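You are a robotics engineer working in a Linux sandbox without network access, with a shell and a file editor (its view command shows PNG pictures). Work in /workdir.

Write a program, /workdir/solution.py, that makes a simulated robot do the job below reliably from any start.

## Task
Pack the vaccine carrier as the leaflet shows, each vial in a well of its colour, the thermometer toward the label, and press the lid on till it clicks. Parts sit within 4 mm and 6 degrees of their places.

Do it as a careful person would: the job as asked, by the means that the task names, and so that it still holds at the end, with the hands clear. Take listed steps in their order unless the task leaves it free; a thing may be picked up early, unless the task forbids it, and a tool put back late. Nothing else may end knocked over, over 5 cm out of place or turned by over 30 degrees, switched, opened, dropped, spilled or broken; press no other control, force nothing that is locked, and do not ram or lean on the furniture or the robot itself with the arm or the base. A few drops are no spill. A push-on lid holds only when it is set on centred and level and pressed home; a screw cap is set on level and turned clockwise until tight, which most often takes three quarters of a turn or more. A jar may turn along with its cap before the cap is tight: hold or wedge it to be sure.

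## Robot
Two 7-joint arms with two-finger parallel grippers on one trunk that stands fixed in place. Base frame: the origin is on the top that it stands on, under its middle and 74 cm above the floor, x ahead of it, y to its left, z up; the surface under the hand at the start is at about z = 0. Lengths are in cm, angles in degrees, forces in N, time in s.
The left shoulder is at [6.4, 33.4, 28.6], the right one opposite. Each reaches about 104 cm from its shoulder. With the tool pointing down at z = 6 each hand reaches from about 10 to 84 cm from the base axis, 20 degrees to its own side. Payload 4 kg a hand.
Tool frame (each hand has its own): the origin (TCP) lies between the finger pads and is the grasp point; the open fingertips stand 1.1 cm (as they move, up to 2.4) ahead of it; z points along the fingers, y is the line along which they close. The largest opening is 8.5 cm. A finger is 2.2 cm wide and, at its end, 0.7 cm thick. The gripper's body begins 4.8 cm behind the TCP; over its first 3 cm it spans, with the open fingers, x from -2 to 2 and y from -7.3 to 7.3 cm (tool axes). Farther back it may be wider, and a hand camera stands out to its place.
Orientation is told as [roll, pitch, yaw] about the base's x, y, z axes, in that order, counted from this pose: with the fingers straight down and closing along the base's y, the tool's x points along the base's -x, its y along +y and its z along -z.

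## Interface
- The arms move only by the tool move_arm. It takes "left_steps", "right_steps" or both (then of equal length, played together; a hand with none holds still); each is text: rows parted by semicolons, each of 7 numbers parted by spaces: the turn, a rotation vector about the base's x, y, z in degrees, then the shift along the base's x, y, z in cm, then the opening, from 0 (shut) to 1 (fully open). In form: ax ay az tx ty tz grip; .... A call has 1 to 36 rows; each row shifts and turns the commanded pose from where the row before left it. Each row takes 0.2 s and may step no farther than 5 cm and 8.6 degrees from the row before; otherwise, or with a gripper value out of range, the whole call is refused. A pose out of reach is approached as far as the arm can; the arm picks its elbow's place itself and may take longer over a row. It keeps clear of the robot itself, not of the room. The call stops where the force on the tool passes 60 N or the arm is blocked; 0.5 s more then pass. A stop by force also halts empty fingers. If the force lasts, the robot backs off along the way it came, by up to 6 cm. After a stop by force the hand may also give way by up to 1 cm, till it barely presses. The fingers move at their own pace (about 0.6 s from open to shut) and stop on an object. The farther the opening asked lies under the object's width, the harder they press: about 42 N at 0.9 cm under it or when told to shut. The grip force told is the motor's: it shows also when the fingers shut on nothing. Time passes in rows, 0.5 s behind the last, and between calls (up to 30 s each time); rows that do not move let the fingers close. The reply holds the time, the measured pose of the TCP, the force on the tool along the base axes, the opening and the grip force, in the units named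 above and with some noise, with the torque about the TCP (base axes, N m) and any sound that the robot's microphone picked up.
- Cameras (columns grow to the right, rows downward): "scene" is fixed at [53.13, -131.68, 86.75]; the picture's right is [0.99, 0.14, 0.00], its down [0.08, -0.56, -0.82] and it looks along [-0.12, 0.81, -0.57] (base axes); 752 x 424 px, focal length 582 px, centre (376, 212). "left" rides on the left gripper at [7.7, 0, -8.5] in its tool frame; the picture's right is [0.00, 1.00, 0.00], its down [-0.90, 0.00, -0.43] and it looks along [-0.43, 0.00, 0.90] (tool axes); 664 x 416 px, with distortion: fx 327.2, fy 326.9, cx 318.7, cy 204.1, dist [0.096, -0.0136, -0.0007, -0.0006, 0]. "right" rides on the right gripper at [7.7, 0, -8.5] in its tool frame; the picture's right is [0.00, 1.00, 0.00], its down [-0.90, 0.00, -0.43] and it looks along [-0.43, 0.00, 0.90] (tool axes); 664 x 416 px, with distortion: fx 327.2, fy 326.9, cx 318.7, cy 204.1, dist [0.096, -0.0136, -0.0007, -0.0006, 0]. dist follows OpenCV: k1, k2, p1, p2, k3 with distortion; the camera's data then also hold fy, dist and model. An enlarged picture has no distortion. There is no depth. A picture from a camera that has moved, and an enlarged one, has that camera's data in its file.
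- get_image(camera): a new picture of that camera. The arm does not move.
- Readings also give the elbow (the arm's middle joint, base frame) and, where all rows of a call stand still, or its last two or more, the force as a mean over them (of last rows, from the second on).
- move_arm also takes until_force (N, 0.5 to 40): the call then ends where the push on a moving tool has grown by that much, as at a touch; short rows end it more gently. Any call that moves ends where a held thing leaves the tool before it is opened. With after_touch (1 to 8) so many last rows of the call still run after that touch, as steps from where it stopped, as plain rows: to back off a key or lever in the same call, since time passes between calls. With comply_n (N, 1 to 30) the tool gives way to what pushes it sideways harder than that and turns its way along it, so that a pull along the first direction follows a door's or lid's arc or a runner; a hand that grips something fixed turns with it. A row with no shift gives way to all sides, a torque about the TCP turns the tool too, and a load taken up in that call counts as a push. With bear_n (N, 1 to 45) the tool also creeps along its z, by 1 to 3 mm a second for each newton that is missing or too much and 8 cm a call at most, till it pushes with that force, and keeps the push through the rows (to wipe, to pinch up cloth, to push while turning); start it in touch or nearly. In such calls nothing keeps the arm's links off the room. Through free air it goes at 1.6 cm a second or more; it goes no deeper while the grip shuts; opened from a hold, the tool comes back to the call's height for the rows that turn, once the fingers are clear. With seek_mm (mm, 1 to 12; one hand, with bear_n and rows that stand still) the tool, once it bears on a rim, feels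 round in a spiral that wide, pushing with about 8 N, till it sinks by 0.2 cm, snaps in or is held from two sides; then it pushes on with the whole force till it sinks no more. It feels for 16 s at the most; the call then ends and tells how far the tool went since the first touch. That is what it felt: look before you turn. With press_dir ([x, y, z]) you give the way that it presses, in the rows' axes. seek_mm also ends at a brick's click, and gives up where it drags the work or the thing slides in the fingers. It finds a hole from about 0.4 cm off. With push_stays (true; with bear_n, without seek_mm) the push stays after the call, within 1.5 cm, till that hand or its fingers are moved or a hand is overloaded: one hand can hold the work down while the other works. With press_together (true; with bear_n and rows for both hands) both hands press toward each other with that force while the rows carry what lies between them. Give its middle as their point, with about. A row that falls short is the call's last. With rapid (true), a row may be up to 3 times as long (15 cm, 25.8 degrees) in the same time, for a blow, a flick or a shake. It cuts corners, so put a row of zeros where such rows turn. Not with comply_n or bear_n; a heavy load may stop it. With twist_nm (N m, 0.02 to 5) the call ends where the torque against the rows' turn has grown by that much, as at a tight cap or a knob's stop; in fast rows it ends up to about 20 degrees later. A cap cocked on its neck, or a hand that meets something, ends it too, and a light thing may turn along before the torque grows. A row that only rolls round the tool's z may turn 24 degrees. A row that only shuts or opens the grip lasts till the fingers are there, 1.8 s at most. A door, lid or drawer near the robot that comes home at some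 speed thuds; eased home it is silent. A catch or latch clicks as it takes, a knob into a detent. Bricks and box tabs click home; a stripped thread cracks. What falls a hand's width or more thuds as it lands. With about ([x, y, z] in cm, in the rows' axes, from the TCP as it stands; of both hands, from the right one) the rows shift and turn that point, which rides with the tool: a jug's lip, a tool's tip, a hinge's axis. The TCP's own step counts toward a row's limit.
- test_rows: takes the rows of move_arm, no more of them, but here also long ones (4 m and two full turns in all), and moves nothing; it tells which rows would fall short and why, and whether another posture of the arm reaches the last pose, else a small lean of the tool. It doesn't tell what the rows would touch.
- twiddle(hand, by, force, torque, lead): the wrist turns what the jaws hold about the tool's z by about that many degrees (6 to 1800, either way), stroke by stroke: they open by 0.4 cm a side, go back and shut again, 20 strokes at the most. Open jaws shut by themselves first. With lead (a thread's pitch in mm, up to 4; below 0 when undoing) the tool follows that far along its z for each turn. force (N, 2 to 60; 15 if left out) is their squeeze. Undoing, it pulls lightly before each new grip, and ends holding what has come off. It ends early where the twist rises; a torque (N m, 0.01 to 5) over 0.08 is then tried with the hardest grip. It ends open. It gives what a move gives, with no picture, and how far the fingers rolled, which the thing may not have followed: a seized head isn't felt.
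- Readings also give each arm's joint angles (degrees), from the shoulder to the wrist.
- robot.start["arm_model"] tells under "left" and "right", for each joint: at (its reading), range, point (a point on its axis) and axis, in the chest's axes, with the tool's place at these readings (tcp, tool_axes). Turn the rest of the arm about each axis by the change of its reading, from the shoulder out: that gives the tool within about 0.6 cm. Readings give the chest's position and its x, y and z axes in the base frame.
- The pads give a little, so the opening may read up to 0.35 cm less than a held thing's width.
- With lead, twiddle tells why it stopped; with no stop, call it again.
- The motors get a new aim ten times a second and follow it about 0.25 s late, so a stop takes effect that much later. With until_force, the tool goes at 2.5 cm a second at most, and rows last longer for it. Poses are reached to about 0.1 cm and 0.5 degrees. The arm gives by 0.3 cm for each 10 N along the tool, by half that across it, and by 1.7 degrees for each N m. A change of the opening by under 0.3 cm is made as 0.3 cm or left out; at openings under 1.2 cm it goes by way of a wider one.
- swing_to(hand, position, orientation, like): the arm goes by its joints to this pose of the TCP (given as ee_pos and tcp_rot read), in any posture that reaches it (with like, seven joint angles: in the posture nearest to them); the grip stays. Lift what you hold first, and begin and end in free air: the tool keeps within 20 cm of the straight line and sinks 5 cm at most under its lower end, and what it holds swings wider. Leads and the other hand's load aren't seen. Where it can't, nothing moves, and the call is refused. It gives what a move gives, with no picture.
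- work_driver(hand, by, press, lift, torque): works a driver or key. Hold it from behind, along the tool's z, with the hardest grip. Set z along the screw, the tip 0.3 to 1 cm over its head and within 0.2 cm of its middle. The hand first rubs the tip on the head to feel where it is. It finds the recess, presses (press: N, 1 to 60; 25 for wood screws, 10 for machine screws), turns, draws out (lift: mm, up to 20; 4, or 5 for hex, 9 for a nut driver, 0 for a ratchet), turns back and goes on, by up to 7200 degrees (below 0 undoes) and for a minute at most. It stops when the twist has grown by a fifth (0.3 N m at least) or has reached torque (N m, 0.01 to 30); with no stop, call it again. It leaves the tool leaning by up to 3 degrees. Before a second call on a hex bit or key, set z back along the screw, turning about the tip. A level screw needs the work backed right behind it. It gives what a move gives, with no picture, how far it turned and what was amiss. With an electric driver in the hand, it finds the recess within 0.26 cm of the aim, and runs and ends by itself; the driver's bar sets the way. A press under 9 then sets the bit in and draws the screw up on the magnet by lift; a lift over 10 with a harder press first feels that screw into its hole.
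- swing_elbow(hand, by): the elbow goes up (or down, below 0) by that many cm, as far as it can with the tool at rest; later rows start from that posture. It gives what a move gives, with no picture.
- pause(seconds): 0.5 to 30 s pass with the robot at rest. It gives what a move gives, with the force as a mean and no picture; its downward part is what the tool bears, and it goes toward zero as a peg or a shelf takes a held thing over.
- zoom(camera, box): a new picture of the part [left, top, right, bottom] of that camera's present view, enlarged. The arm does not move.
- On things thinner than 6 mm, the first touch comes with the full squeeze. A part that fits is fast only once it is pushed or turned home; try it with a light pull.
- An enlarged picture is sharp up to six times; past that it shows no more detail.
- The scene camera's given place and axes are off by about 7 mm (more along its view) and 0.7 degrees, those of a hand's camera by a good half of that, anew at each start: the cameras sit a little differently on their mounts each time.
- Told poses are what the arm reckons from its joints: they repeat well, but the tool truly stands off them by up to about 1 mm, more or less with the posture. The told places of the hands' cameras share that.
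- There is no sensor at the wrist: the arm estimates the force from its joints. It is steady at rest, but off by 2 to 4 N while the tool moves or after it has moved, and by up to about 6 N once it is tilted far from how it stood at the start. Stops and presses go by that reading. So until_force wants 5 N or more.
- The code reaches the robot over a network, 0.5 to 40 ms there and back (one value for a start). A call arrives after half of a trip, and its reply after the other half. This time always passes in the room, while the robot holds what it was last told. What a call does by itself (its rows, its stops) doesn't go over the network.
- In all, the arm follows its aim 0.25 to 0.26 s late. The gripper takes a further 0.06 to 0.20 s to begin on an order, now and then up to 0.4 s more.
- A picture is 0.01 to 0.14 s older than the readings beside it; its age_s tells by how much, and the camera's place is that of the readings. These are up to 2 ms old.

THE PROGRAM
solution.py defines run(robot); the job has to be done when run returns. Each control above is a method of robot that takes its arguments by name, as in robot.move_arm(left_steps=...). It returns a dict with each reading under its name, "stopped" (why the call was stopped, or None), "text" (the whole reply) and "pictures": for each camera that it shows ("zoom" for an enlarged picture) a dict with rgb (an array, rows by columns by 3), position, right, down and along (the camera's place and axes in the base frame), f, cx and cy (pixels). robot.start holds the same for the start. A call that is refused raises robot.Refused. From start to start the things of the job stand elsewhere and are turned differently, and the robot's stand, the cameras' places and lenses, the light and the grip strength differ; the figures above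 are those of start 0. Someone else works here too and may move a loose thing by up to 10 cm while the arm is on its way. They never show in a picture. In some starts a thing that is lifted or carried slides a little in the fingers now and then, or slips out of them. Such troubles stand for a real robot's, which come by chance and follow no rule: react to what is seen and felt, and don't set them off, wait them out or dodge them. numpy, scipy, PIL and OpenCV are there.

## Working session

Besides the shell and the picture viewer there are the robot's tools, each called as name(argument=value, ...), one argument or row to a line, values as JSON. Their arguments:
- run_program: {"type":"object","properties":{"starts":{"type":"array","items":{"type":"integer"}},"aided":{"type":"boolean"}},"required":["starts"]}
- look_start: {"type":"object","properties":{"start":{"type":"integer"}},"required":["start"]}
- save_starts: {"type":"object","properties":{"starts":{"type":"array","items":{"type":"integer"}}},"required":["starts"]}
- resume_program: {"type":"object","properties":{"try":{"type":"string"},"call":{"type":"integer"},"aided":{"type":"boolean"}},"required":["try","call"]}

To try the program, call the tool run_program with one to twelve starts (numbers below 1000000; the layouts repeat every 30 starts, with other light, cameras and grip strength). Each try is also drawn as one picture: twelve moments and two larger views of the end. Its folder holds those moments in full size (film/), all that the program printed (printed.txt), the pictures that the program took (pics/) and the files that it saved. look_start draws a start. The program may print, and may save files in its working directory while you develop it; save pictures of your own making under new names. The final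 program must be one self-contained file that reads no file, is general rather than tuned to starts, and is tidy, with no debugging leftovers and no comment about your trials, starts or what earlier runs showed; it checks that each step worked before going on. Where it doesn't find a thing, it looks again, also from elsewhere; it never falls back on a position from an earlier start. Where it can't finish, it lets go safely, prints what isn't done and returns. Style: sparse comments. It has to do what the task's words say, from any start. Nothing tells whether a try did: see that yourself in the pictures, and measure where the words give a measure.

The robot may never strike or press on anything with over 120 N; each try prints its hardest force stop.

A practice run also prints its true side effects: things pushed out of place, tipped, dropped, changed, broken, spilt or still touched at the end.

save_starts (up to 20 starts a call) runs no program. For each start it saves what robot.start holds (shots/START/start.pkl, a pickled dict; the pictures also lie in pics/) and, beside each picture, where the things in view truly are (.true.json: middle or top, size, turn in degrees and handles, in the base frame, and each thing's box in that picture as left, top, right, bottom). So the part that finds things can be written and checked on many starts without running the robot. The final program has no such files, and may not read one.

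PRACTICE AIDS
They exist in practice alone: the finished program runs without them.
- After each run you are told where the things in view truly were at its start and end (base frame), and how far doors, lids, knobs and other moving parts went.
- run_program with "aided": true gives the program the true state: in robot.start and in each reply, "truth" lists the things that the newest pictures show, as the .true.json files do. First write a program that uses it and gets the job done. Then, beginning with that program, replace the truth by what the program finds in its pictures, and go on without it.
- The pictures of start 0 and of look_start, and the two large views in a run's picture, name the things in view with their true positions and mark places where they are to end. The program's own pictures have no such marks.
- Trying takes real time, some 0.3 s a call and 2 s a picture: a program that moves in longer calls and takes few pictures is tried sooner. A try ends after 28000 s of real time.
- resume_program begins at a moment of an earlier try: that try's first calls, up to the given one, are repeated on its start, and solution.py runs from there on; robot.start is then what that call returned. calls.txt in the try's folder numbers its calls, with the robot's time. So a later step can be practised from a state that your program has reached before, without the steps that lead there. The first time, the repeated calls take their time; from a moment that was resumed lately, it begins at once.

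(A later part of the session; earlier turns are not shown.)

```bash
cd /workdir/dev; ls -la; cat build.py; wc -l *.py
```

```text
total 27512
drwxr-xr-x 4 agent agent     4096 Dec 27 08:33 .
drwxr-xr-x 7 agent agent     4096 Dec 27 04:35 ..
-rw-r--r-- 1 agent agent      300 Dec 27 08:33 a.txt
-rw-r--r-- 1 agent agent    14970 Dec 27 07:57 a_core.py
-rw-r--r-- 1 agent agent      300 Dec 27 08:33 b.txt
-rw-r--r-- 1 agent agent    14371 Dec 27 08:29 b_vision.py
-rw-r--r-- 1 agent agent     4690 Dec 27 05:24 ba.py
drwxr-xr-x 2 agent agent     4096 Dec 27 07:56 bak1
-rw-r--r-- 1 agent agent      457 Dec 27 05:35 build.py
-rw-r--r-- 1 agent agent     6255 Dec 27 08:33 c_things.py
-rw-r--r-- 1 agent agent     4360 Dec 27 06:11 c_things_v1.txt
-rw-r--r-- 1 agent agent      176 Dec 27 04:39 cal3.npy
-rw-r--r-- 1 agent agent    11061 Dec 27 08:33 d_table.py
-rw-r--r-- 1 agent agent    11581 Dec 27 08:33 e_plan.py
-rw-r--r-- 1 agent agent     4381 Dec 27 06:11 e_plan_v1.txt
-rw-r--r-- 1 agent agent     1433 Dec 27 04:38 ex1.py
-rw-r--r-- 1 agent agent     3070 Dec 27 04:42 ex2.py
-rw-r--r-- 1 agent agent     3414 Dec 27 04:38 ex_base.py
-rw-r--r-- 1 agent agent    18751 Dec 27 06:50 f_job.py
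-rw-r--r-- 1 agent agent 21497613 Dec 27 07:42 foamcases.pkl
-rw-r--r-- 1 agent agent     1093 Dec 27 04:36 grid.py
-rw-r--r-- 1 agent agent     2056 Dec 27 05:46 h.py
-rw-r--r-- 1 agent agent      635 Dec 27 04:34 lay.py
-rw-r--r-- 1 agent agent      753 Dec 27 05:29 lay2.py
-rw-r--r-- 1 agent agent      389 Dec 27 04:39 lg.py
-rw-r--r-- 1 agent agent  1009031 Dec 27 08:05 m1.png
-rw-r--r-- 1 agent agent  3150124 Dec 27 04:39 m2.png
-rw-r--r-- 1 agent agent  2094413 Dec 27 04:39 m3.png
-rw-r--r-- 1 agent agent     1216 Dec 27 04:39 m_car.py
-rw-r--r-- 1 agent agent     1722 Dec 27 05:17 m_col.py
-rw-r--r-- 1 agent agent     1106 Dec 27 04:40 m_ins.py
-rw-r--r-- 1 agent agent     1783 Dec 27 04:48 m_room.py
-rw-r--r-- 1 agent agent      877 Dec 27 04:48 m_room2.py
-rw-r--r-- 1 agent agent     3189 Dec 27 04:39 meas.py
-rw-r--r-- 1 agent agent      786 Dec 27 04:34 mont.py
-rw-r--r-- 1 agent agent      850 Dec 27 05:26 mounts.pkl
-rw-r--r-- 1 agent agent      944 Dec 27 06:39 o1.txt
-rw-r--r-- 1 agent agent      777 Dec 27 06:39 o2.txt
drwxr-xr-x 2 agent agent     4096 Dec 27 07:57 old
-rw-r--r-- 1 agent agent     1371 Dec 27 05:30 plot_lay.py
-rw-r--r-- 1 agent agent      802 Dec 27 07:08 sl.py
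-rw-r--r-- 1 agent agent     1134 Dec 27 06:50 sm.py
-rw-r--r-- 1 agent agent      956 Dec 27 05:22 t1.py
-rw-r--r-- 1 agent agent      453 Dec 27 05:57 t10.py
-rw-r--r-- 1 agent agent      456 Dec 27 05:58 t11.py
-rw-r--r-- 1 agent agent      324 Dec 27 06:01 t12.py
-rw-r--r-- 1 agent agent      824 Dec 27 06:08 t13.py
-rw-r--r-- 1 agent agent      922 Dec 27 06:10 t14.py
-rw-r--r-- 1 agent agent      675 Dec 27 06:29 t15.py
-rw-r--r-- 1 agent agent      535 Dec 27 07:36 t16.py
-rw-r--r-- 1 agent agent      705 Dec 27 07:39 t17.py
-rw-r--r-- 1 agent agent     2676 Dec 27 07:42 t18.py
-rw-r--r-- 1 agent agent      706 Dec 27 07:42 t19.py
-rw-r--r-- 1 agent agent     3568 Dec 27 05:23 t2.py
-rw-r--r-- 1 agent agent      410 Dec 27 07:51 t20.py
-rw-r--r-- 1 agent agent      784 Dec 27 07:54 t21.py
-rw-r--r-- 1 agent agent      438 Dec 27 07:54 t22.py
-rw-r--r-- 1 agent agent      557 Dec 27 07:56 t23.py
-rw-r--r-- 1 agent agent     1541 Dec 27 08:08 t24.py
-rw-r--r-- 1 agent agent      731 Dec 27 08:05 t25.py
-rw-r--r-- 1 agent agent      880 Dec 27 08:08 t26.py
-rw-r--r-- 1 agent agent     1606 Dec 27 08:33 t27.py
-rw-r--r-- 1 agent agent     1121 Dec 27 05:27 t3.py
-rw-r--r-- 1 agent agent     1886 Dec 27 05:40 t4.py
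-rw-r--r-- 1 agent agent      634 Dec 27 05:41 t5.py
-rw-r--r-- 1 agent agent      724 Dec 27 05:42 t6.py
-rw-r--r-- 1 agent agent     1448 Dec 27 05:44 t7.py
-rw-r--r-- 1 agent agent      745 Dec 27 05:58 t8.py
-rw-r--r-- 1 agent agent     3298 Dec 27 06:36 t9.py
-rw-r--r-- 1 agent agent     7928 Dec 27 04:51 t_aided.py
-rw-r--r-- 1 agent agent     1612 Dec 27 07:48 t_base.py
-rw-r--r-- 1 agent agent     2071 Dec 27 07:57 t_drop.py
-rw-r--r-- 1 agent agent     1141 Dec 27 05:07 t_exp1.py
-rw-r--r-- 1 agent agent     1456 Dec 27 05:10 t_exp2.py
-rw-r--r-- 1 agent agent      819 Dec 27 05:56 t_exp3.py
-rw-r--r-- 1 agent agent      890 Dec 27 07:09 t_exp4.py
-rw-r--r-- 1 agent agent     1505 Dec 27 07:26 t_exp5.py
-rw-r--r-- 1 agent agent     1094 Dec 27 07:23 t_exp6.py
-rw-r--r-- 1 agent agent     1647 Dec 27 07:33 t_exp7.py
-rw-r--r-- 1 agent agent     2293 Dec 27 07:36 t_exp8.py
-rw-r--r-- 1 agent agent     1719 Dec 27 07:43 t_exp9.py
-rw-r--r-- 1 agent agent     1703 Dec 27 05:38 t_survey.py
-rw-r--r-- 1 agent agent      596 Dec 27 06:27 v1.py
-rw-r--r-- 1 agent agent     1458 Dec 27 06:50 z_dev.py
import sys,re
final='--final' in sys.argv
names=[a for a in sys.argv[1:] if not a.startswith('-')] or ['d_table','e_plan','f_job']
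parts=['a_core','b_vision','c_things']+names+([] if final else ['z_dev'])
s=''.join(open(f'/workdir/dev/{p}.py').read() for p in parts)
if final: s=''.join(l for l in s.splitlines(True) if not l.rstrip().endswith('#D'))
compile(s,'solution','exec')
open('/workdir/solution.py','w').write(s);print(len(s.splitlines()),'lines')
   363 a_core.py
   282 b_vision.py
    55 ba.py
     8 build.py
   129 c_things.py
   203 d_table.py
   216 e_plan.py
    32 ex1.py
    47 ex2.py
    58 ex_base.py
   370 f_job.py
    20 grid.py
    29 h.py
    10 lay.py
    17 lay2.py
     7 lg.py
    25 m_car.py
    24 m_col.py
    29 m_ins.py
    28 m_room.py
    12 m_room2.py
    60 meas.py
    13 mont.py
    20 plot_lay.py
    15 sl.py
    21 sm.py
    17 t1.py
     4 t10.py
    11 t11.py
     7 t12.py
    14 t13.py
    16 t14.py
    11 t15.py
    13 t16.py
    12 t17.py
    45 t18.py
    12 t19.py
    44 t2.py
    12 t20.py
    13 t21.py
     6 t22.py
     9 t23.py
    22 t24.py
     9 t25.py
    12 t26.py
    25 t27.py
    19 t3.py
    30 t4.py
    12 t5.py
    12 t6.py
    18 t7.py
     9 t8.py
    39 t9.py
   128 t_aided.py
    32 t_base.py
    32 t_drop.py
    19 t_exp1.py
    23 t_exp2.py
    15 t_exp3.py
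    15 t_exp4.py
    26 t_exp5.py
    18 t_exp6.py
    23 t_exp7.py
    34 t_exp8.py
    21 t_exp9.py
    27 t_survey.py
    12 v1.py
    28 z_dev.py
  2999 total
```

```bash
cd /workdir/dev; cat a_core.py
```

```text
"""Packs the vaccine carrier as its leaflet shows: four ice packs, the insert, four vials, the
thermometer, the foam pad and the lid. Lengths are in cm, angles in degrees, poses 4x4 matrices."""
import itertools
from contextlib import suppress
from dataclasses import dataclass, replace
from functools import lru_cache

import cv2
import numpy as np
from scipy.ndimage import gaussian_filter1d
from scipy.spatial import ConvexHull
from scipy.spatial.transform import Rotation


class Setback(Exception):
    """A step went wrong and may be tried anew."""


# ---------------------------------------------------------------- poses

def shift(x=0.0, y=0.0, z=0.0):
    T = np.eye(4)
    T[:3, 3] = x, y, z
    return T


def turn(x=0.0, y=0.0, z=0.0):
    T = np.eye(4)
    T[:3, :3] = cv2.Rodrigues(np.radians([x, y, z]).astype(float))[0]
    return T


def inv(T):
    return np.linalg.inv(T)


def carry(T, points):
    return np.asarray(points, float) @ T[:3, :3].T + T[:3, 3]


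def unit(v):
    return v / np.maximum(np.linalg.norm(v, axis=-1, keepdims=True), 1e-9)


def wrap(angle, period=360.0):
    return (angle + period / 2) % period - period / 2


def heading(v):
    return np.degrees(np.arctan2(v[1], v[0]))


def rotvec(T):
    return Rotation.from_matrix(T[:3, :3]).as_rotvec(degrees=True)


def tilt_of(T):
    return np.degrees(np.arccos(np.clip(T[2, 2], -1, 1)))


def apart(A, B):
    return np.linalg.norm(A[:3, 3] - B[:3, 3]), np.linalg.norm(rotvec(A @ inv(B)))


def spread(A, B):
    return np.linalg.norm(A[:2, 3] - B[:2, 3])


def at_height(T, z):
    return shift(z=z - T[2, 3]) @ T


def level(T):
    return shift(*T[:3, 3]) @ turn(z=heading(T[:3, 0]))


DOWN = np.diag([-1.0, 1.0, -1.0, 1.0])


def tool(yaw, lean=0.0):
    """Fingers down; a positive lean tips the wrist away from the camera's side."""
    return turn(z=yaw) @ turn(y=lean) @ DOWN


def yaw_of(T):
    return heading(T[:3, 1]) - 90


# ---------------------------------------------------------------- solids

@dataclass(eq=False)
class Block:
    """A box with its upright edges rounded by `corner` and the others by `edge`. A hole is no
    solid: it is the patch that interrupts its colour."""
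    pose: np.ndarray
    half: tuple
    corner: float = 0.0
    edge: float = 0.0
    colour: str = None
    hole: bool = False

    def moved(self, T):
        return replace(self, pose=T @ self.pose)

    def local(self, points):
        return (points - self.pose[:3, 3]) @ self.pose[:3, :3]

    def distance(self, points):
        q = np.abs(self.local(points)) - self.half
        flat = q[..., :2] + self.corner
        side = np.linalg.norm(np.maximum(flat, 0), axis=-1) + np.minimum(flat.max(-1), 0) - self.corner
        return np.hypot(np.maximum(side, 0), np.maximum(q[..., 2], 0)) + np.minimum(np.maximum(side, q[..., 2]), 0)

    def hull(self):
        around, up = np.meshgrid(np.radians(np.arange(5, 360, 10)), np.radians([-89, -65, -45, -25, -1, 1, 25, 45, 65, 89]))
        flat = np.stack([np.cos(around), np.sin(around), 0 * up], -1).reshape(-1, 3)
        up = up.reshape(-1, 1)
        core = np.subtract(self.half, [self.corner, self.corner, self.edge]) * np.sign(flat + up * [0, 0, 1])
        return carry(self.pose, core + flat * (self.corner - self.edge * (1 - np.cos(up))) + self.edge * np.sin(up) * [0, 0, 1])

    def skin(self, gap=1.5):
        axes = [np.linspace(-h, h, int(2 * h / gap) + 2) for h in self.half]
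        points = np.array(list(itertools.product(*axes)))
        points = points[(np.abs(points) >= np.array(self.half) - 1e-6).any(1)]
        core = np.array(self.half[:2]) - self.corner
        inner = np.clip(points[:, :2], -core, core)
        out = points[:, :2] - inner
        points[:, :2] = inner + unit(out) * np.minimum(np.linalg.norm(out, axis=1), self.corner)[:, None]
        return carry(self.pose, points)


def block(length, width, low, high, x=0.0, y=0.0, **style):
    return Block(shift(x, y, (low + high) / 2), (length / 2, width / 2, (high - low) / 2), **style)


def cylinder(radius, low, high, x=0.0, y=0.0, **style):
    return block(2 * radius, 2 * radius, low, high, x, y, corner=radius, **style)


def placed(blocks, T):
    return [b.moved(T) for b in blocks]


def clearance(points, obstacles, enough=6.0):
    low, high, room = points.min(0), points.max(0), enough
    for b in obstacles:
        reach = np.abs(b.pose[:3, :3]) @ b.half + room
        if not b.hole and (b.pose[:3, 3] + reach > low).all() and (b.pose[:3, 3] - reach < high).all():
            room = min(room, b.distance(points).min())
            if room < -0.5:
                break
    return room


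def hits(blocks, eye, rays):
    """For each block and ray, how far from the eye the ray enters the block (inf if it misses)."""
    poses = np.array([b.pose for b in blocks])
    half, corner = np.array([b.half for b in blocks])[:, None], np.array([[b.corner] for b in blocks])
    p, d = (eye - poses[:, None, :3, 3]) @ poses[:, :3, :3], rays @ poses[:, :3, :3] + 1e-9
    a, b = (-half - p) / d, (half - p) / d
    enter, leave = np.minimum(a, b).max(2), np.maximum(a, b).min(2)
    p, d, core = p[..., :2], d[..., :2], half[..., :2] - corner[..., None]
    at = p + enter[..., None] * d
    rounded, q = (np.abs(at) > core).all(2) & (corner > 0), p - np.sign(at) * core
    pace, nearest = (d * d).sum(2), -(q * d).sum(2)
    root = np.sqrt(np.maximum(nearest ** 2 - pace * ((q * q).sum(2) - corner ** 2), 0))
    enter = np.where(rounded, np.maximum(enter, (nearest - root) / pace), enter)
    leave = np.where(rounded, np.minimum(leave, (nearest + root) / pace), leave)
    return np.where((enter < leave) & (leave > 0), enter, np.inf)


# ---------------------------------------------------------------- the robot

FULL_OPENING = 8.5
UPPER_ARM, FOREARM, WRIST = 42.08, 31.43, 30.95
MAST = [cylinder(5.0, 0, 7.5), block(19, 5.4, 7.5, 11, x=-2.7),
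        cylinder(2.4, 0, 66).moved(shift(z=10) @ turn(y=-15)), block(14, 16, 76, 94, x=-13)]
HAND_BODY = np.vstack([b.skin(2.0) for b in (
    cylinder(3.8, -14, -6.5), cylinder(4.8, -36, -14), block(4, 3.6, -11.5, -7.2, x=8.4),
    block(5, 9, -19, -15, x=6.5), block(3, 4, -14, -8, x=-4.6))])


def tip_depth(opening):
    """How far the fingertips stand ahead of the TCP."""
    return 1.1 + np.sqrt(5.75 ** 2 - (opening / 2 - 0.565) ** 2) - 4.4


def finger_outline(opening):
    """Rows of half width, distance from the middle and depth along the back of a finger."""
    tip, pad = tip_depth(opening), opening / 2
    return np.array([[1.1, pad, tip], [1.1, pad + 0.7, tip], [1.1, pad + 0.8, tip - 1.8], [1.3, pad + 1.6, tip - 3.7],
                     [1.3, pad + 3.0, tip - 4.6], [0.9, 6.1 + 0.14 * opening, -6.5], [0.9, 6.1 + 0.14 * opening, -8.5]])


def finger_hulls(opening):
    """Convex pieces that cover the fingers as the hand's camera sees them."""
    tip, pad = tip_depth(opening), opening / 2
    outline = finger_outline(opening)
    pieces = [outline[:4], [*outline[3:6] + [0.5, 0, 0], [1.95, pad, tip - 3.9], [1.95, 0.8, -6.5]]]
    pieces[0] = [*pieces[0], [1.1, pad, tip - 3.9]]
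    return [np.vstack([np.multiply(piece, [sx, sy, 1]) for sx in (1, -1)]) for piece in pieces for sy in (1, -1)]


@lru_cache
def hand_points(opening):
    outline = finger_outline(opening)
    t = np.linspace(0, len(outline) - 1, 3 * len(outline) - 2)
    back = np.column_stack([np.interp(t, np.arange(len(outline)), c) for c in outline.T])
    link = np.linspace([1.95, opening / 2 + 1.2, tip_depth(opening) - 4.0], [1.95, 2.0, -7.7], 4)
    quarter = np.vstack([back, link, back * [0, 1, 1]])
    return np.vstack([quarter * [sx, sy, 1] for sx in (1, -1) for sy in (1, -1)] + [HAND_BODY])


def camera_pose(picture):
    T = shift(*picture['position'])
    T[:3, :3] = Rotation.from_matrix(np.transpose([picture[k] for k in ('right', 'down', 'along')])).as_matrix()
    return T


def straight(A, B, step=4.5, twist=8.0):
    gap, angle = apart(A, B)
    count = max(1, int(np.ceil(max(gap / step, angle / twist))))
    w, path = rotvec(B @ inv(A)), []
    for t in np.linspace(0, 1, count + 1)[1:]:
        T = turn(*(w * t)) @ A
        T[:3, 3] = A[:3, 3] + t * (B[:3, 3] - A[:3, 3])
        path.append(T)
    return path


class Arm:
    def __init__(self, robot, side):
        self.robot, self.side = robot, side
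        self.sign = 1 if side == 'right' else -1
        self.shoulder = np.add(robot.start['chest position'], robot.start['arm_model'][side]['point'][1])
        x, y, z = self.shoulder
        self.base = [cylinder(5.2, 0, z - 8, x, y), cylinder(7.0, z - 8, z + 42, x, y)]
        self.opening = FULL_OPENING
        self.mount, self.calibrated, self.table_colour = np.eye(4), False, None
        self.heard, self.dropped = '', False
        self.note(robot.start)
        self.lens = inv(self.pose) @ camera_pose(robot.start['pictures'][side])

    def note(self, reply):
        key = self.side + '_'
        self.pose = shift(*reply[key + 'ee_pos']) @ DOWN
        self.pose[:3, :3] = Rotation.from_euler('xyz', reply[key + 'tcp_rot'], degrees=True).as_matrix() @ DOWN[:3, :3]
        self.joints = np.array(reply[key + 'joint angles'])
        self.force = np.array(reply[key + 'contact_force'])
        self.width, self.squeeze = reply[key + 'grip_width'], reply[key + 'grasp_force']
        self.heard += reply['text']
        self.dropped |= 'left the tool' in (reply['stopped'] or '')
        return reply['stopped']

    def posture(self, T):
        """Bearing of the wrist, shoulder, elbow and wrist bend and wrist roll with the elbow up; None beyond reach."""
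        d = T[:3, 3] - WRIST * T[:3, 2] - self.shoulder
        span = np.linalg.norm(d)
        if not UPPER_ARM - FOREARM + 1 < span < UPPER_ARM + FOREARM:
            return None
        elbow = np.degrees(np.arccos((span ** 2 - UPPER_ARM ** 2 - FOREARM ** 2) / (2 * UPPER_ARM * FOREARM)))
        lift = np.degrees(np.arccos(d[2] / span) - np.arccos((span ** 2 + UPPER_ARM ** 2 - FOREARM ** 2) / (2 * UPPER_ARM * span)))
        M = inv(turn(z=heading(d)) @ turn(y=lift + elbow)) @ T
        return heading(d), lift, elbow, tilt_of(M), -heading([-M[2, 0], M[2, 1]]) % 360

    def slack(self, T):
        """Degrees by which the tightest joint stays clear of its stop."""
        posture = self.posture(T)
        if posture is None:
            return -90.0
        _, _, elbow, bend, roll = posture
        return min(145 - elbow, elbow - 12, 117 - bend, bend - 10, 162 - abs(roll - 180))

    def route(self, A, B, turning=None):
        """Poses from A to B that keep the wrist within its range and away from the shoulder.
        `turning` confines the hand's turn to that stretch of the way."""
        ends = []
        for T in (A, B):
            d = T[:3, 3] - WRIST * T[:3, 2] - self.shoulder
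            bearing, posture = heading(d), self.posture(T)
            roll = posture[4] if posture else (yaw_of(T) - bearing) % 360
            if T is self.pose:
                roll += 360 * round((180 + self.sign * self.joints[6] - roll) / 360)
            yaw = bearing + roll + wrap(yaw_of(T) - bearing - roll)
            ends.append((d, bearing, yaw, rotvec(turn(z=-yaw) @ T @ DOWN)))
        (d0, a0, yaw0, w0), (d1, a1, yaw1, w1) = ends
        r0, r1 = np.hypot(*d0[:2]), np.hypot(*d1[:2])

        def along(t):
            if abs(a1 - a0) > 80:
                bearing, radius = a0 + t * (a1 - a0), r0 + t * (r1 - r0)
            else:
                d = d0 + t * (d1 - d0)
                bearing, radius = heading(d), max(np.hypot(*d[:2]), min(r0, r1))
            s = np.interp(t, turning, (0, 1)) if turning else t
            yaw = yaw0 + s * (yaw1 - yaw0) if turning else bearing + (yaw0 - a0) * (1 - s) + (yaw1 - a1) * s
            T = turn(z=yaw) @ turn(*(w0 + s * (w1 - w0))) @ DOWN
            T[:3, 3] = self.shoulder + radius * turn(z=bearing)[:3, 0] + WRIST * T[:3, 2]
            T[2, 3] = A[2, 3] + t * (B[2, 3] - A[2, 3])
            return T

        t = np.linspace(0, 1, 25)
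        coarse = [along(x) for x in t]
        cost = np.cumsum([0] + [max(*np.divide(apart(P, Q), (4.0, 7.5)), 1e-6) for P, Q in zip(coarse, coarse[1:])])
        return [along(x) for x in np.interp(np.linspace(0, cost[-1], int(cost[-1]) + 2)[1:], cost, t)]

    def rows(self, path, start):
        steps = ([*rotvec(B @ inv(A)), *(B[:3, 3] - A[:3, 3]), self.opening / FULL_OPENING]
                 for A, B in zip([start] + path, path))
        return {self.side + '_steps': '; '.join(' '.join(f'{x:.4f}' for x in row) for row in steps)}

    def follow(self, path, **guards):
        """Plays the poses and returns why the arm was stopped, if it was."""
        for first in range(0, len(path), 30):
            part = path[first:first + 30]
            part = straight(self.pose, part[0], 4.8, 8.4) + part[1:]
            stopped = self.note(self.robot.move_arm(**self.rows(part[:36], self.pose), **guards))
            if stopped:
                return stopped
            gap, angle = apart(self.pose, part[-1])
            if gap > 1.5 or angle > 5:
                return 'fell short'
        return None

    def line(self, T, step=4.0, **guards):
        return self.follow(straight(self.pose, T, step), **guards)

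    def settle(self, T, gap=0.04, angle=0.3):
        for _ in range(3):
            off = apart(self.pose, T)
            if off[0] < gap and off[1] < angle:
                break
            stopped = self.line(T)
            if stopped:
                return stopped
        return None

    def set_fingers(self, opening):
        self.opening = float(np.clip(opening, 0, FULL_OPENING))
        stopped = self.follow([self.pose] * 2)
        self.dropped = False
        return stopped

    def swing(self, T):
        """Goes by the joints to a pose whose tool lies in the arm's plane, and ends with the elbow up."""
        bearing, lift, elbow, bend, roll = self.posture(T)
        like = np.array([self.sign * bearing, lift, 0, elbow, 0, bend, self.sign * (roll - 180)])
        angles = Rotation.from_matrix((T @ DOWN)[:3, :3]).as_euler('xyz', degrees=True)
        return self.note(self.robot.swing_to(hand=self.side, position=T[:3, 3].tolist(),
                                             orientation=angles.tolist(), like=like.tolist()))

    def polar(self, bearing, radius, height, roll=180.0, outward=0.0):
        """The pose with the wrist at this bearing and radius and the fingers tipped outward."""
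        T = turn(z=bearing) @ turn(y=-outward) @ tool(roll)
        return shift(*(self.shoulder * [1, 1, 0] + radius * turn(z=bearing)[:3, 0] + [0, 0, height + WRIST] + WRIST * T[:3, 2])) @ T

    def look(self):
        return View(self.robot.get_image(camera=self.side)['pictures'][self.side], self)

    def reaches(self, path):
        with suppress(self.robot.Refused):
            return 'every row is in reach' in self.robot.test_rows(**self.rows(path, self.pose))['text']
        return False
```

```bash
cd /workdir/dev; cat b_vision.py
```

```text
# ---------------------------------------------------------------- seeing

def ramp(x, low, high):
    return np.clip((x - low) / (high - low), 0, 1)


def colour_maps(rgb, table):
    """How much each pixel looks like each paint, judged against the colour of the table."""
    tone = np.log(rgb / table + 0.03)
    red, blue = tone[..., 0] - tone[..., 1] + 0.04, tone[..., 2] - tone[..., 1] - 0.05
    return {
        'ice': ramp(-red, 0.04, 0.15) * ramp(blue, -0.1, -0.03) * ramp(-blue, -0.36, -0.24) * ramp(tone[..., 2], -1.2, -0.9),
        'blue': ramp(blue, 0.18, 0.38) * ramp(-red, 0.05, 0.2),
        'red': ramp(red, 0.25, 0.65),
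        'green': ramp(np.minimum(-red, -blue), 0.1, 0.32),
        'yellow': ramp(-blue, 0.2, 0.5) * ramp(red, -0.2, -0.05) * ramp(-red, -0.55, -0.4),
        'light': tone.min(2) / 0.5,
        'dark': -np.clip(tone.max(2), -0.9, 0.1) / 0.4}


def sample(image, pixels):
    return cv2.remap(image, pixels.astype(np.float32), None, cv2.INTER_LINEAR, borderValue=0)


def commonest(pixels):
    colour = np.median(pixels, axis=0)
    for share in (0.4, 0.25, 0.15):
        off = np.abs(np.log((pixels + 1) / colour)).max(1)
        colour = np.median(pixels[off <= max(share, np.percentile(off, 10))], axis=0)
    return colour.astype(np.float32)


class View:
    def __init__(self, picture, arm):
        self.arm, self.tool, self.raw = arm, arm.pose, picture['rgb']
        self.focal = np.array([picture['f'], picture.get('fy', picture['f'])])
        self.centre = np.array([picture['cx'], picture['cy']]) - 0.5
        self.dist = np.array(picture.get('dist', np.zeros(5)), float)
        self.rgb = cv2.GaussianBlur(self.raw.astype(np.float32), (0, 0), 0.7)
        if arm.table_colour is None:
            arm.table_colour = commonest(self.rgb[:280:4, ::4].reshape(-1, 3))
        self.paint = colour_maps(self.rgb, arm.table_colour)
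        fingers = [carry(self.tool, hull) for hull in finger_hulls(arm.width)]
        self.clear = self.without(np.ones(self.raw.shape[:2], np.float32), fingers, 5 if arm.calibrated else 25)

    def without(self, mask, hulls, margin):
        rest = np.ones_like(mask)
        for hull in hulls:
            cv2.fillConvexPoly(rest, cv2.convexHull(self.project(hull).astype(np.int32)), 0)
        return mask * cv2.erode(rest, np.ones((margin, margin), np.uint8))

    @property
    def pose(self):
        return self.tool @ self.arm.lens @ self.arm.mount

    @property
    def eye(self):
        return self.pose[:3, 3]

    def project(self, points):
        q = carry(inv(self.pose), points)
        x, y = np.moveaxis(np.clip(q[..., :2] / np.maximum(q[..., 2:], 1e-3), -1.6, 1.6), -1, 0)
        k1, k2, p1, p2, k3 = self.dist
        r = x * x + y * y
        gain = 1 + r * (k1 + r * (k2 + r * k3))
        bent = [x * gain + 2 * p1 * x * y + p2 * (r + 2 * x * x), y * gain + p1 * (r + 2 * y * y) + 2 * p2 * x * y]
        return np.stack(bent, -1) * self.focal + self.centre

    def rays(self, pixels):
        flat = cv2.undistortPoints(((pixels - self.centre) / self.focal)[:, None], np.eye(3), self.dist)[:, 0]
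        return unit(np.column_stack([flat, np.ones(len(flat))]) @ self.pose[:3, :3].T)

    def shows(self, points, solids=()):
        shown = sample(self.clear, self.project(points)[None])[0] > 0.99
        solids = [s for s in solids if not s.hole]
        if solids:
            shown &= hits(solids, self.eye, unit(points - self.eye)).min(0) > np.linalg.norm(points - self.eye, axis=1) - 0.6
        return shown

    def bounds(self, shape, points, out, others):
        """At which of these outline points the shape's colour is to be seen ending."""
        others = [s for s in others if s is not shape and not s.hole]
        if not others:
            return np.ones(len(points), bool)
        rays = unit(np.vstack([points - 0.1 * out, points + 0.25 * out]) - self.eye)
        inside, outside = np.split(hits([shape, *others], self.eye, rays), 2, axis=1)
        alike = np.array([s.colour == shape.colour for s in others])
        depth = np.linalg.norm(points - self.eye, axis=1)
        covered = inside[1:][~alike].min(0, initial=np.inf) < np.minimum(inside[0], depth) - 0.05
        behind = outside[1:].min(0)
        merged = np.isinf(behind) if shape.hole else alike[outside[1:].argmin(0)] & np.isfinite(behind)
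        return ~covered & ~merged & (behind > depth - 0.6)

    def outline(self, shape):
        """Points along the block's silhouette, and unit vectors that point out of it."""
        cloud = shape.hull()
        q = carry(inv(self.pose), cloud)
        flat = self.focal * q[:, :2] / np.maximum(q[:, 2:], 1.0)
        ring = cv2.convexHull(flat.astype(np.float32), returnPoints=False).ravel()
        ring = np.append(ring, ring[0])
        length = np.cumsum([0, *np.linalg.norm(np.diff(flat[ring], axis=0), axis=1) + 1e-6])
        count = int(np.clip(length[-1] / 4, 16, 160))
        at = np.interp((np.arange(count) + 0.5) / count * length[-1], length, np.arange(len(ring)))
        a, b = cloud[ring[at.astype(int)]], cloud[ring[at.astype(int) + 1]]
        out = unit(np.cross(unit(a - self.eye), unit(b - a)))
        out *= np.sign(out @ (self.eye - shape.pose[:3, 3]))[:, None]
        return a + (at % 1)[:, None] * (b - a), out

    def likeness(self, shape, pixels, inner):
        """How much the pixels look like the shape. A dark face is told from shadows by its own tone."""
        if shape.colour != 'dark':
            return sample(self.paint[shape.colour], pixels)
        tone = sample(self.rgb, inner[None])[0]
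        tone = (tone + np.median(tone, axis=0)) / 2
        off = np.abs(np.log((sample(self.rgb, pixels) + 5) / (tone[:, None] + 5))).max(2)
        return np.exp(-(off / 0.2) ** 2) * ramp(sample(self.paint['dark'], inner[None]).T, 0.1, 0.5)

    def edges(self, shapes, solids, reach):
        """For the visible outline points of the coloured shapes: point, outward direction, cm to
        the nearest fitting edge in the picture (NaN for none) and pixels per cm."""
        found = [np.zeros((0, 8))]
        for shape in (s for s in shapes if s.colour):
            points, out = self.outline(shape)
            shown = self.shows(points)
            if shape.colour == 'dark':
                # Where the side below a dark face shows, the two cannot be told apart.
                shown &= out @ shape.pose[:3, 2] > -0.03
            if shown.any():
                shown &= self.bounds(shape, points, out, [*shapes, *solids])
            if not shown.any():
                continue
            points, out = points[shown], out[shown]
            at = self.project(points)
            step = (self.project(points + 0.01 * out) - at) / 0.01
            scale = np.linalg.norm(step, axis=1)
            span = max(3, int(reach * np.median(scale)))
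            offsets = np.arange(-span - 2, span + 2.1, 0.5)
            pixels = at[:, None] + offsets[:, None] * unit(step)[:, None]
            paint, clear = self.likeness(shape, pixels, self.project(points - 1.3 * out)), sample(self.clear, pixels) > 0.99
            drop = (paint[:, :-8] - paint[:, 8:]) * (-1 if shape.hole else 1) * clear[:, :-8] * clear[:, 8:]
            slope = np.linalg.norm(gaussian_filter1d(sample(self.rgb, pixels), 1.0, axis=1, order=1), axis=2)
            before, peak, after = slope[:, 3:-5], slope[:, 4:-4], slope[:, 5:-3]
            merit = np.minimum(drop, 0.8) * (peak >= np.maximum(before, after)) * peak ** 0.3 * (drop > 0.3)
            best = (merit / (1 + (offsets[4:-4] / span) ** 2)).argmax(1)
            pick = np.arange(len(best)), best
            bend = np.minimum(before[pick] - 2 * peak[pick] + after[pick], -1e-6)
            gap = (offsets[4 + best] + 0.25 * (before[pick] - after[pick]) / bend) / scale
            found.append(np.column_stack([points, out, np.where(merit[pick] > 0, gap, np.nan), scale]))
        return np.vstack(found)


def painted(colour, patch, half, views, solids, facing=0.3):
    """For each view that sees it, how much the rectangle round this pose's z axis shows the paint."""
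    points = carry(patch, [[x * half[0], y * half[1], 0] for x, y in itertools.product(np.linspace(-1, 1, 9), repeat=2)])
    shares = []
    for view in views:
        shown = view.shows(points, solids)
        if unit(view.eye - patch[:3, 3]) @ patch[:3, 2] > facing and shown.mean() > 0.4:
            shares.append(sample(view.paint[colour], view.project(points[shown])[None]).mean())
    return shares


def twist(x):
    return shift(*x[:3]) @ turn(*x[3:])


def leverage(edges, frame):
    """How far each outline point moves outward for a unit twist in this frame."""
    points, out = carry(inv(frame), edges[:, :3]), edges[:, 3:6] @ frame[:3, :3]
    return np.hstack([out, np.radians(np.cross(points, out))])


def solve(rows, edges, so_far, doubt, reach):
    """The robust least-squares step that closes the gaps; `doubt` is the spread of each unknown."""
    good = ~np.isnan(edges[:, 6])
    rows, gap, scale = rows[good], edges[good, 6], edges[good, 7]
    stiffness, step = 1 / np.square(np.maximum(doubt, 1e-5)), np.zeros(len(doubt))
    for share in (1.0, 0.6, 0.4, 0.25, 0.25):
        miss = (gap - rows @ step) * scale / np.maximum(0.7, share * reach * scale)
        weighted = rows.T * (scale / (1 + miss ** 2)) ** 2
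        step = np.linalg.solve(weighted @ rows + np.diag(stiffness), weighted @ gap - stiffness * so_far)
    return step


def agreeing(edges):
    return np.abs(edges[:, 6] * edges[:, 7]) < np.maximum(1.3, 0.06 * edges[:, 7])


@dataclass
class Fit:
    pose: np.ndarray
    seen: np.ndarray
    agreed: np.ndarray

    @property
    def support(self):
        return self.agreed.sum() / max(self.seen.sum(), 12)

    @property
    def weight(self):
        return self.agreed.sum() / (self.seen.sum() + 30)


REACHES = (1.2, 0.8, 0.5, 0.25, 0.12, 0.1)


def fit(shapes, pose, views, doubt, solids=(), frame=None, reaches=REACHES):
    """Moves the shapes, by twists in `frame`, until their outlines lie on the pictures' edges."""
    frame = level(pose) if frame is None else frame
    x, T = np.zeros(6), pose
    for reach in reaches:
        edges = np.vstack([view.edges(placed(shapes, T), solids, reach) for view in views])
        x += solve(leverage(edges, frame @ shift(*x[:3])), edges, x, np.array(doubt), reach)
        T = frame @ twist(x) @ inv(frame) @ pose
    last = [view.edges(placed(shapes, T), solids, 0.1) for view in views]
    return Fit(T, np.array([len(e) for e in last]), np.array([agreeing(e).sum() for e in last]))


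def calibrate(arm, shapes, pose, views, solids):
    """Finds how the camera truly sits on the hand from views of one standing thing."""
    x, doubt = np.zeros(12), np.array([3, 3, 0, 0, 0, 10, 0.4, 0.4, 0.4, 0.7, 0.7, 0.7])
    for reach in REACHES:
        edges = [view.edges(placed(shapes, pose @ twist(x[:6])), solids, reach) for view in views]
        rows = np.vstack([np.hstack([leverage(e, pose @ shift(*x[:3])), -leverage(e, view.pose)]) for e, view in zip(edges, views)])
        x += solve(rows, np.vstack(edges), x, doubt, reach)
        arm.mount = twist(x[6:])
    return fit(shapes, pose @ twist(x[:6]), views, STANDING, solids, reaches=REACHES[-2:])


STANDING, TUMBLED = (3, 3, 0, 0, 0, 20), (3, 3, 2, 20, 20, 20)
CELL = 0.4


def stencil(shape, size):
    """Weights that answer to the block's footprint against the strip around it."""
    corners = (shape.hull()[:, :2] / CELL + size // 2) * 16
    inside = cv2.fillConvexPoly(np.zeros((size, size), np.uint8), cv2.convexHull(corners.astype(np.int32)), 1, shift=4)
    around = cv2.dilate(inside, cv2.getStructuringElement(cv2.MORPH_ELLIPSE, (5, 5))) - inside
    return (inside / inside.sum() - around / around.sum()).astype(np.float32) * (-1 if shape.hole else 1)


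def likely_places(shapes, views, middle, radius, yaws, count, solids=()):
    """Where, and how turned, these shapes would best explain the colours that the solids leave unexplained."""
    shapes = [s for s in shapes if s.colour]
    ticks = np.arange(-radius, radius, CELL)
    x, y = np.meshgrid(middle[0] + ticks, middle[1] + ticks)
    plans = []
    for shape in shapes:
        top = np.stack([x, y, np.full_like(x, middle[2] + shape.hull()[:, 2].max())], -1)
        known = [s.hull() for s in solids if s.colour == shape.colour and not s.hole]
        layers = sum(sample(np.dstack([np.clip(view.paint[shape.colour], 0, 1) * free, free]), view.project(top))
                     for view in views for free in [view.without(view.clear, known, 5)])
        plans.append(layers[..., 0] / (layers[..., 1] + 0.3))
    size = 2 * int(max(np.linalg.norm(s.hull()[:, :2], axis=1).max() for s in shapes) / CELL + 4) + 1
    scores = np.array([sum(cv2.filter2D(plan, -1, stencil(s.moved(turn(z=yaw)), size)) for s, plan in zip(shapes, plans))
                       for yaw in yaws]) / len(shapes)
    best, places = scores.max(0), []
    while len(places) < count and best.max() > 0.08:
        row, column = np.unravel_index(best.argmax(), best.shape)
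        places.append(shift(x[row, column], y[row, column], middle[2]) @ turn(z=yaws[scores[:, row, column].argmax()]))
        cv2.circle(best, (int(column), int(row)), 5, 0, -1)
    return places


def landmarks(views):
    """Points of printed detail, placed in space by matching them between pictures."""
    sift, matcher, marked, points = cv2.SIFT_create(900), cv2.BFMatcher(), [], [np.zeros((0, 3))]
    for view in views:
        keys, marks = sift.detectAndCompute(cv2.cvtColor(view.raw, cv2.COLOR_RGB2GRAY), view.clear.astype(np.uint8))
        if len(keys) > 2:
            marked.append((view.eye, view.rays(np.array([k.pt for k in keys])), marks))
    for (p, rays_p, marks_p), (q, rays_q, marks_q) in itertools.combinations(marked, 2):
        pairs = [(m.queryIdx, m.trainIdx) for m, n in matcher.knnMatch(marks_p, marks_q, k=2) if m.distance < 0.8 * n.distance]
        if pairs:
            u, v = rays_p[[i for i, _ in pairs]], rays_q[[j for _, j in pairs]]
            across = np.cross(u, v)
            sine = np.linalg.norm(across, axis=1) + 1e-9
            depth = (np.cross(q - p, v) * across).sum(1) / sine ** 2
            points.append((p + depth[:, None] * u)[(np.abs(across @ (q - p)) < 0.25 * sine) & (sine > 0.12) & (depth > 10)])
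    return np.vstack(points)
```

```bash
cd /workdir/dev; cat c_things.py
```

```text
# ---------------------------------------------------------------- the things

def four(*blocks):
    return [b.moved(turn(z=90 * k)) for k in range(4) for b in blocks]


def vial(colour):
    return [cylinder(1.07, 4.6, 5.0, colour=colour), cylinder(1.22, 2.22, 3.1, colour=colour),
            cylinder(1.18, 0, 3.6), cylinder(1.0, 3.6, 4.6)]


CARRIER = [block(18.6, 18.6, 8.7, 9.7, colour='blue', hole=True), block(17, 17, 0, 2.0),
           *four(block(20.4, 2.1, 0, 8.7, y=9.4), block(18.6, 1.0, 8.7, 9.7, y=8.8), block(3, 3, 2, 9.7, 6.85, 6.85))]
PACK = [block(10.5, 2.82, 0, 9.53, corner=0.53, edge=0.53, colour='ice'), cylinder(0.84, 9.58, 9.6, colour='ice', hole=True)]
INSERT = [*(cylinder(1.52, 0.35, 2.15, x, y, colour='red' if x < 0 else 'green') for x in (-2.7, 2.7) for y in (-2.7, 2.7)),
          block(1.85, 3.35, 2.1, 2.2, y=-3.1, colour='light'), block(1.8, 3.3, 0.4, 2.1, y=-3.1),
          block(10, 10, 0, 0.35, corner=2.2), cylinder(0.45, 0.4, 5.8), cylinder(0.7, 5.8, 7.2)]
THERMOMETER = [block(2.72, 1.21, 0, 6.8, corner=0.18, edge=0.18, colour='yellow'),
               *(block(2.3, 0.01, 0.72, 6.6, y=y, colour='light') for y in (-0.61, 0.61))]
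FOAM = [block(10.2, 10.2, 1.58, 1.6, corner=0.1, colour='dark'), block(10.0, 10.0, 0, 1.5), block(1.8, 1.8, 1.6, 3.4)]
LID = [block(10.93, 1.58, 7.8, 9.2, corner=0.4, edge=0.4, colour='blue'),
       *(block(1.4, 1.6, 6.2, 8.2, x, corner=0.3, colour='blue') for x in (-4.72, 4.72)),
       block(21.08, 21.08, 5.4, 6.2, corner=1.55, edge=0.4, colour='light'), block(20.8, 20.8, 0, 5.4, corner=1.5)]

RACK = [block(24.6, 9.2, 0, 2.4), *(block(0.3, 8.2, 2.5, 2.6, slot + side, colour='light') for slot in (-9, -3, 3, 9) for side in (-1.75, 1.75))]


@dataclass
class Grip:
    height: float
    lean: float = 0.0
    aside: float = 0.0      # from the thing's middle, along its length
    short: float = 0.0      # how far above the seat the ice packs stop a hand with this grip
    width: float = None     # given for a grip across the thing's length, not its thickness


@dataclass(eq=False)
class Kind:
    name: str
    shapes: list
    count: int = 1
    period: int = 180       # the turn after which it looks the same
    width: float = 0.0      # across the part that is gripped
    facing: int = 180       # the step between the ways that the hand can face it
    grips: list = ()        # best first
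    mishaps: list = ()      # how it may have landed: turn about its x and height of its middle
    marks: list = ()        # patches that have (1) or lack (-1) a paint when it is the right way up
    shut_to: float = 0.0
    choosy: float = 0.2     # the merit lost with each grip further down the list

    def __post_init__(self):
        self.skin = np.vstack([[s.pose[:3, 3], *s.skin()] for s in self.shapes if not s.hole])
        self.height = self.skin[:, 2].max()
        self.middle = shift(z=self.height / 2)

    def span(self, grip):
        return grip.width or self.width

    def grasp(self, grip, facing):
        return (turn(z=facing + 90 * bool(grip.width)) @ shift(grip.aside, 0, grip.height)
                @ tool(0, grip.lean) @ shift(z=0.8 - tip_depth(self.span(grip))))


def leaning(height, leans=(0, 12, -12, 22, -22, 33, -33), aside=0.0):
    """Grips whose lowest fingertip corner stays at one height."""
    return [Grip(height + 1.1 * np.sin(np.radians(abs(a))) + 0.8 * np.cos(np.radians(a)) - 0.8, a, aside) for a in leans]


PACK_GRIPS = leaning(8.75) + leaning(8.75, (0, 12, 22, 33, 45), 3.0) + leaning(8.75, (0, -12, -22, -33, -45), -3.0)
VIAL_GRIPS = [Grip(3.7, 27), Grip(4.2, 19, short=0.85), Grip(4.2, -19, short=0.85), Grip(4.4, 10, short=1.0),
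              Grip(4.4, -10, short=1.0), Grip(4.6, short=1.15), Grip(4.4, -30), Grip(4.4, -38), Grip(4.4, -45),
              Grip(2.6, 60, 0.35), Grip(2.6, 48, 0.35)]
THERMOMETER_GRIPS = leaning(6.1) + [Grip(4.2, lean, 0.86, width=2.7) for lean in (60, 48)]
PACK_MARKS = [('ice', shift(z=4.77) @ turn(y=a) @ shift(z=5.25 if a % 180 else 4.8), (0.4, 0.4), 1 if a else -1) for a in (0, 90, 180, 270)]
SCALE_MARKS = [('yellow', shift(z=z) @ turn(x=a) @ shift(z=0.62), (0.8, 0.05), sign) for z, sign in ((0.45, 1), (6.35, -1)) for a in (90, -90)]
carrier = Kind('carrier', CARRIER, period=90)
ice_pack = Kind('ice pack', PACK, 4, 180, 2.8, 180, PACK_GRIPS, [(90, 1.4), (90, 4.2), (0, 7.5)], PACK_MARKS)
insert = Kind('vial insert', INSERT, 1, 360, 1.4, 15, leaning(6.4), [(0, 6.2), (0, 14.0)])
vaccine = Kind('vaccine vial', vial('red'), 2, 15, 2.3, 15, VIAL_GRIPS, [(90, 1.2)])
diluent = Kind('diluent vial', vial('green'), 2, 15, 2.3, 15, VIAL_GRIPS, [(90, 1.2)])
thermometer = Kind('thermometer', THERMOMETER, 1, 180, 1.2, 180, THERMOMETER_GRIPS, [(90, 0.6)], SCALE_MARKS)
foam = Kind('foam pad', FOAM, 1, 90, 1.8, 90, leaning(2.6, (12, 22, 33, 0, -12, -22, -33)), [(0, 12.5), (0, 3.2)], shut_to=1.2, choosy=0.6)
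lid = Kind('lid', LID, 1, 180, 1.6, 180, [Grip(7.3)], [(0, 15.0), (0, 6.5)])


@dataclass(eq=False)
class Seat:
    kind: Kind
    holder: Kind
    pose: np.ndarray


# The leaflet's steps. The carrier's label and the insert's pocket both face their own -y.
STEPS = [[Seat(ice_pack, carrier, turn(z=90 * k) @ shift(0, 6.85, 2.0)) for k in range(4)],
         [Seat(insert, carrier, shift(z=2.0))],
         [Seat(kind, insert, shift(x, y, 0.4)) for kind, x in ((vaccine, -2.7), (diluent, 2.7)) for y in (-2.7, 2.7)],
         [Seat(thermometer, insert, shift(0, -3.1, 0.4) @ turn(z=90))],
         [Seat(foam, carrier, shift(z=9.7))],
         [Seat(lid, carrier, shift(z=8.7))]]


@dataclass(eq=False)
class Thing:
    kind: Kind
    pose: np.ndarray
    regripped: bool = False

    @property
    def solids(self):
        return placed(self.kind.shapes, self.pose)

    @property
    def middle(self):
        return self.pose @ self.kind.middle

    @property
    def upright(self):
        return tilt_of(self.pose) < 4

    @property
    def on_table(self):
        return self.upright and abs(self.pose[2, 3]) < 1

    def fit(self, views, solids, doubt=STANDING, **options):
        if self.kind.period <= 15 and self.upright:
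            doubt = (*doubt[:5], 0)
        return fit(self.kind.shapes, self.pose, views, doubt, solids, level(self.middle), **options)
```

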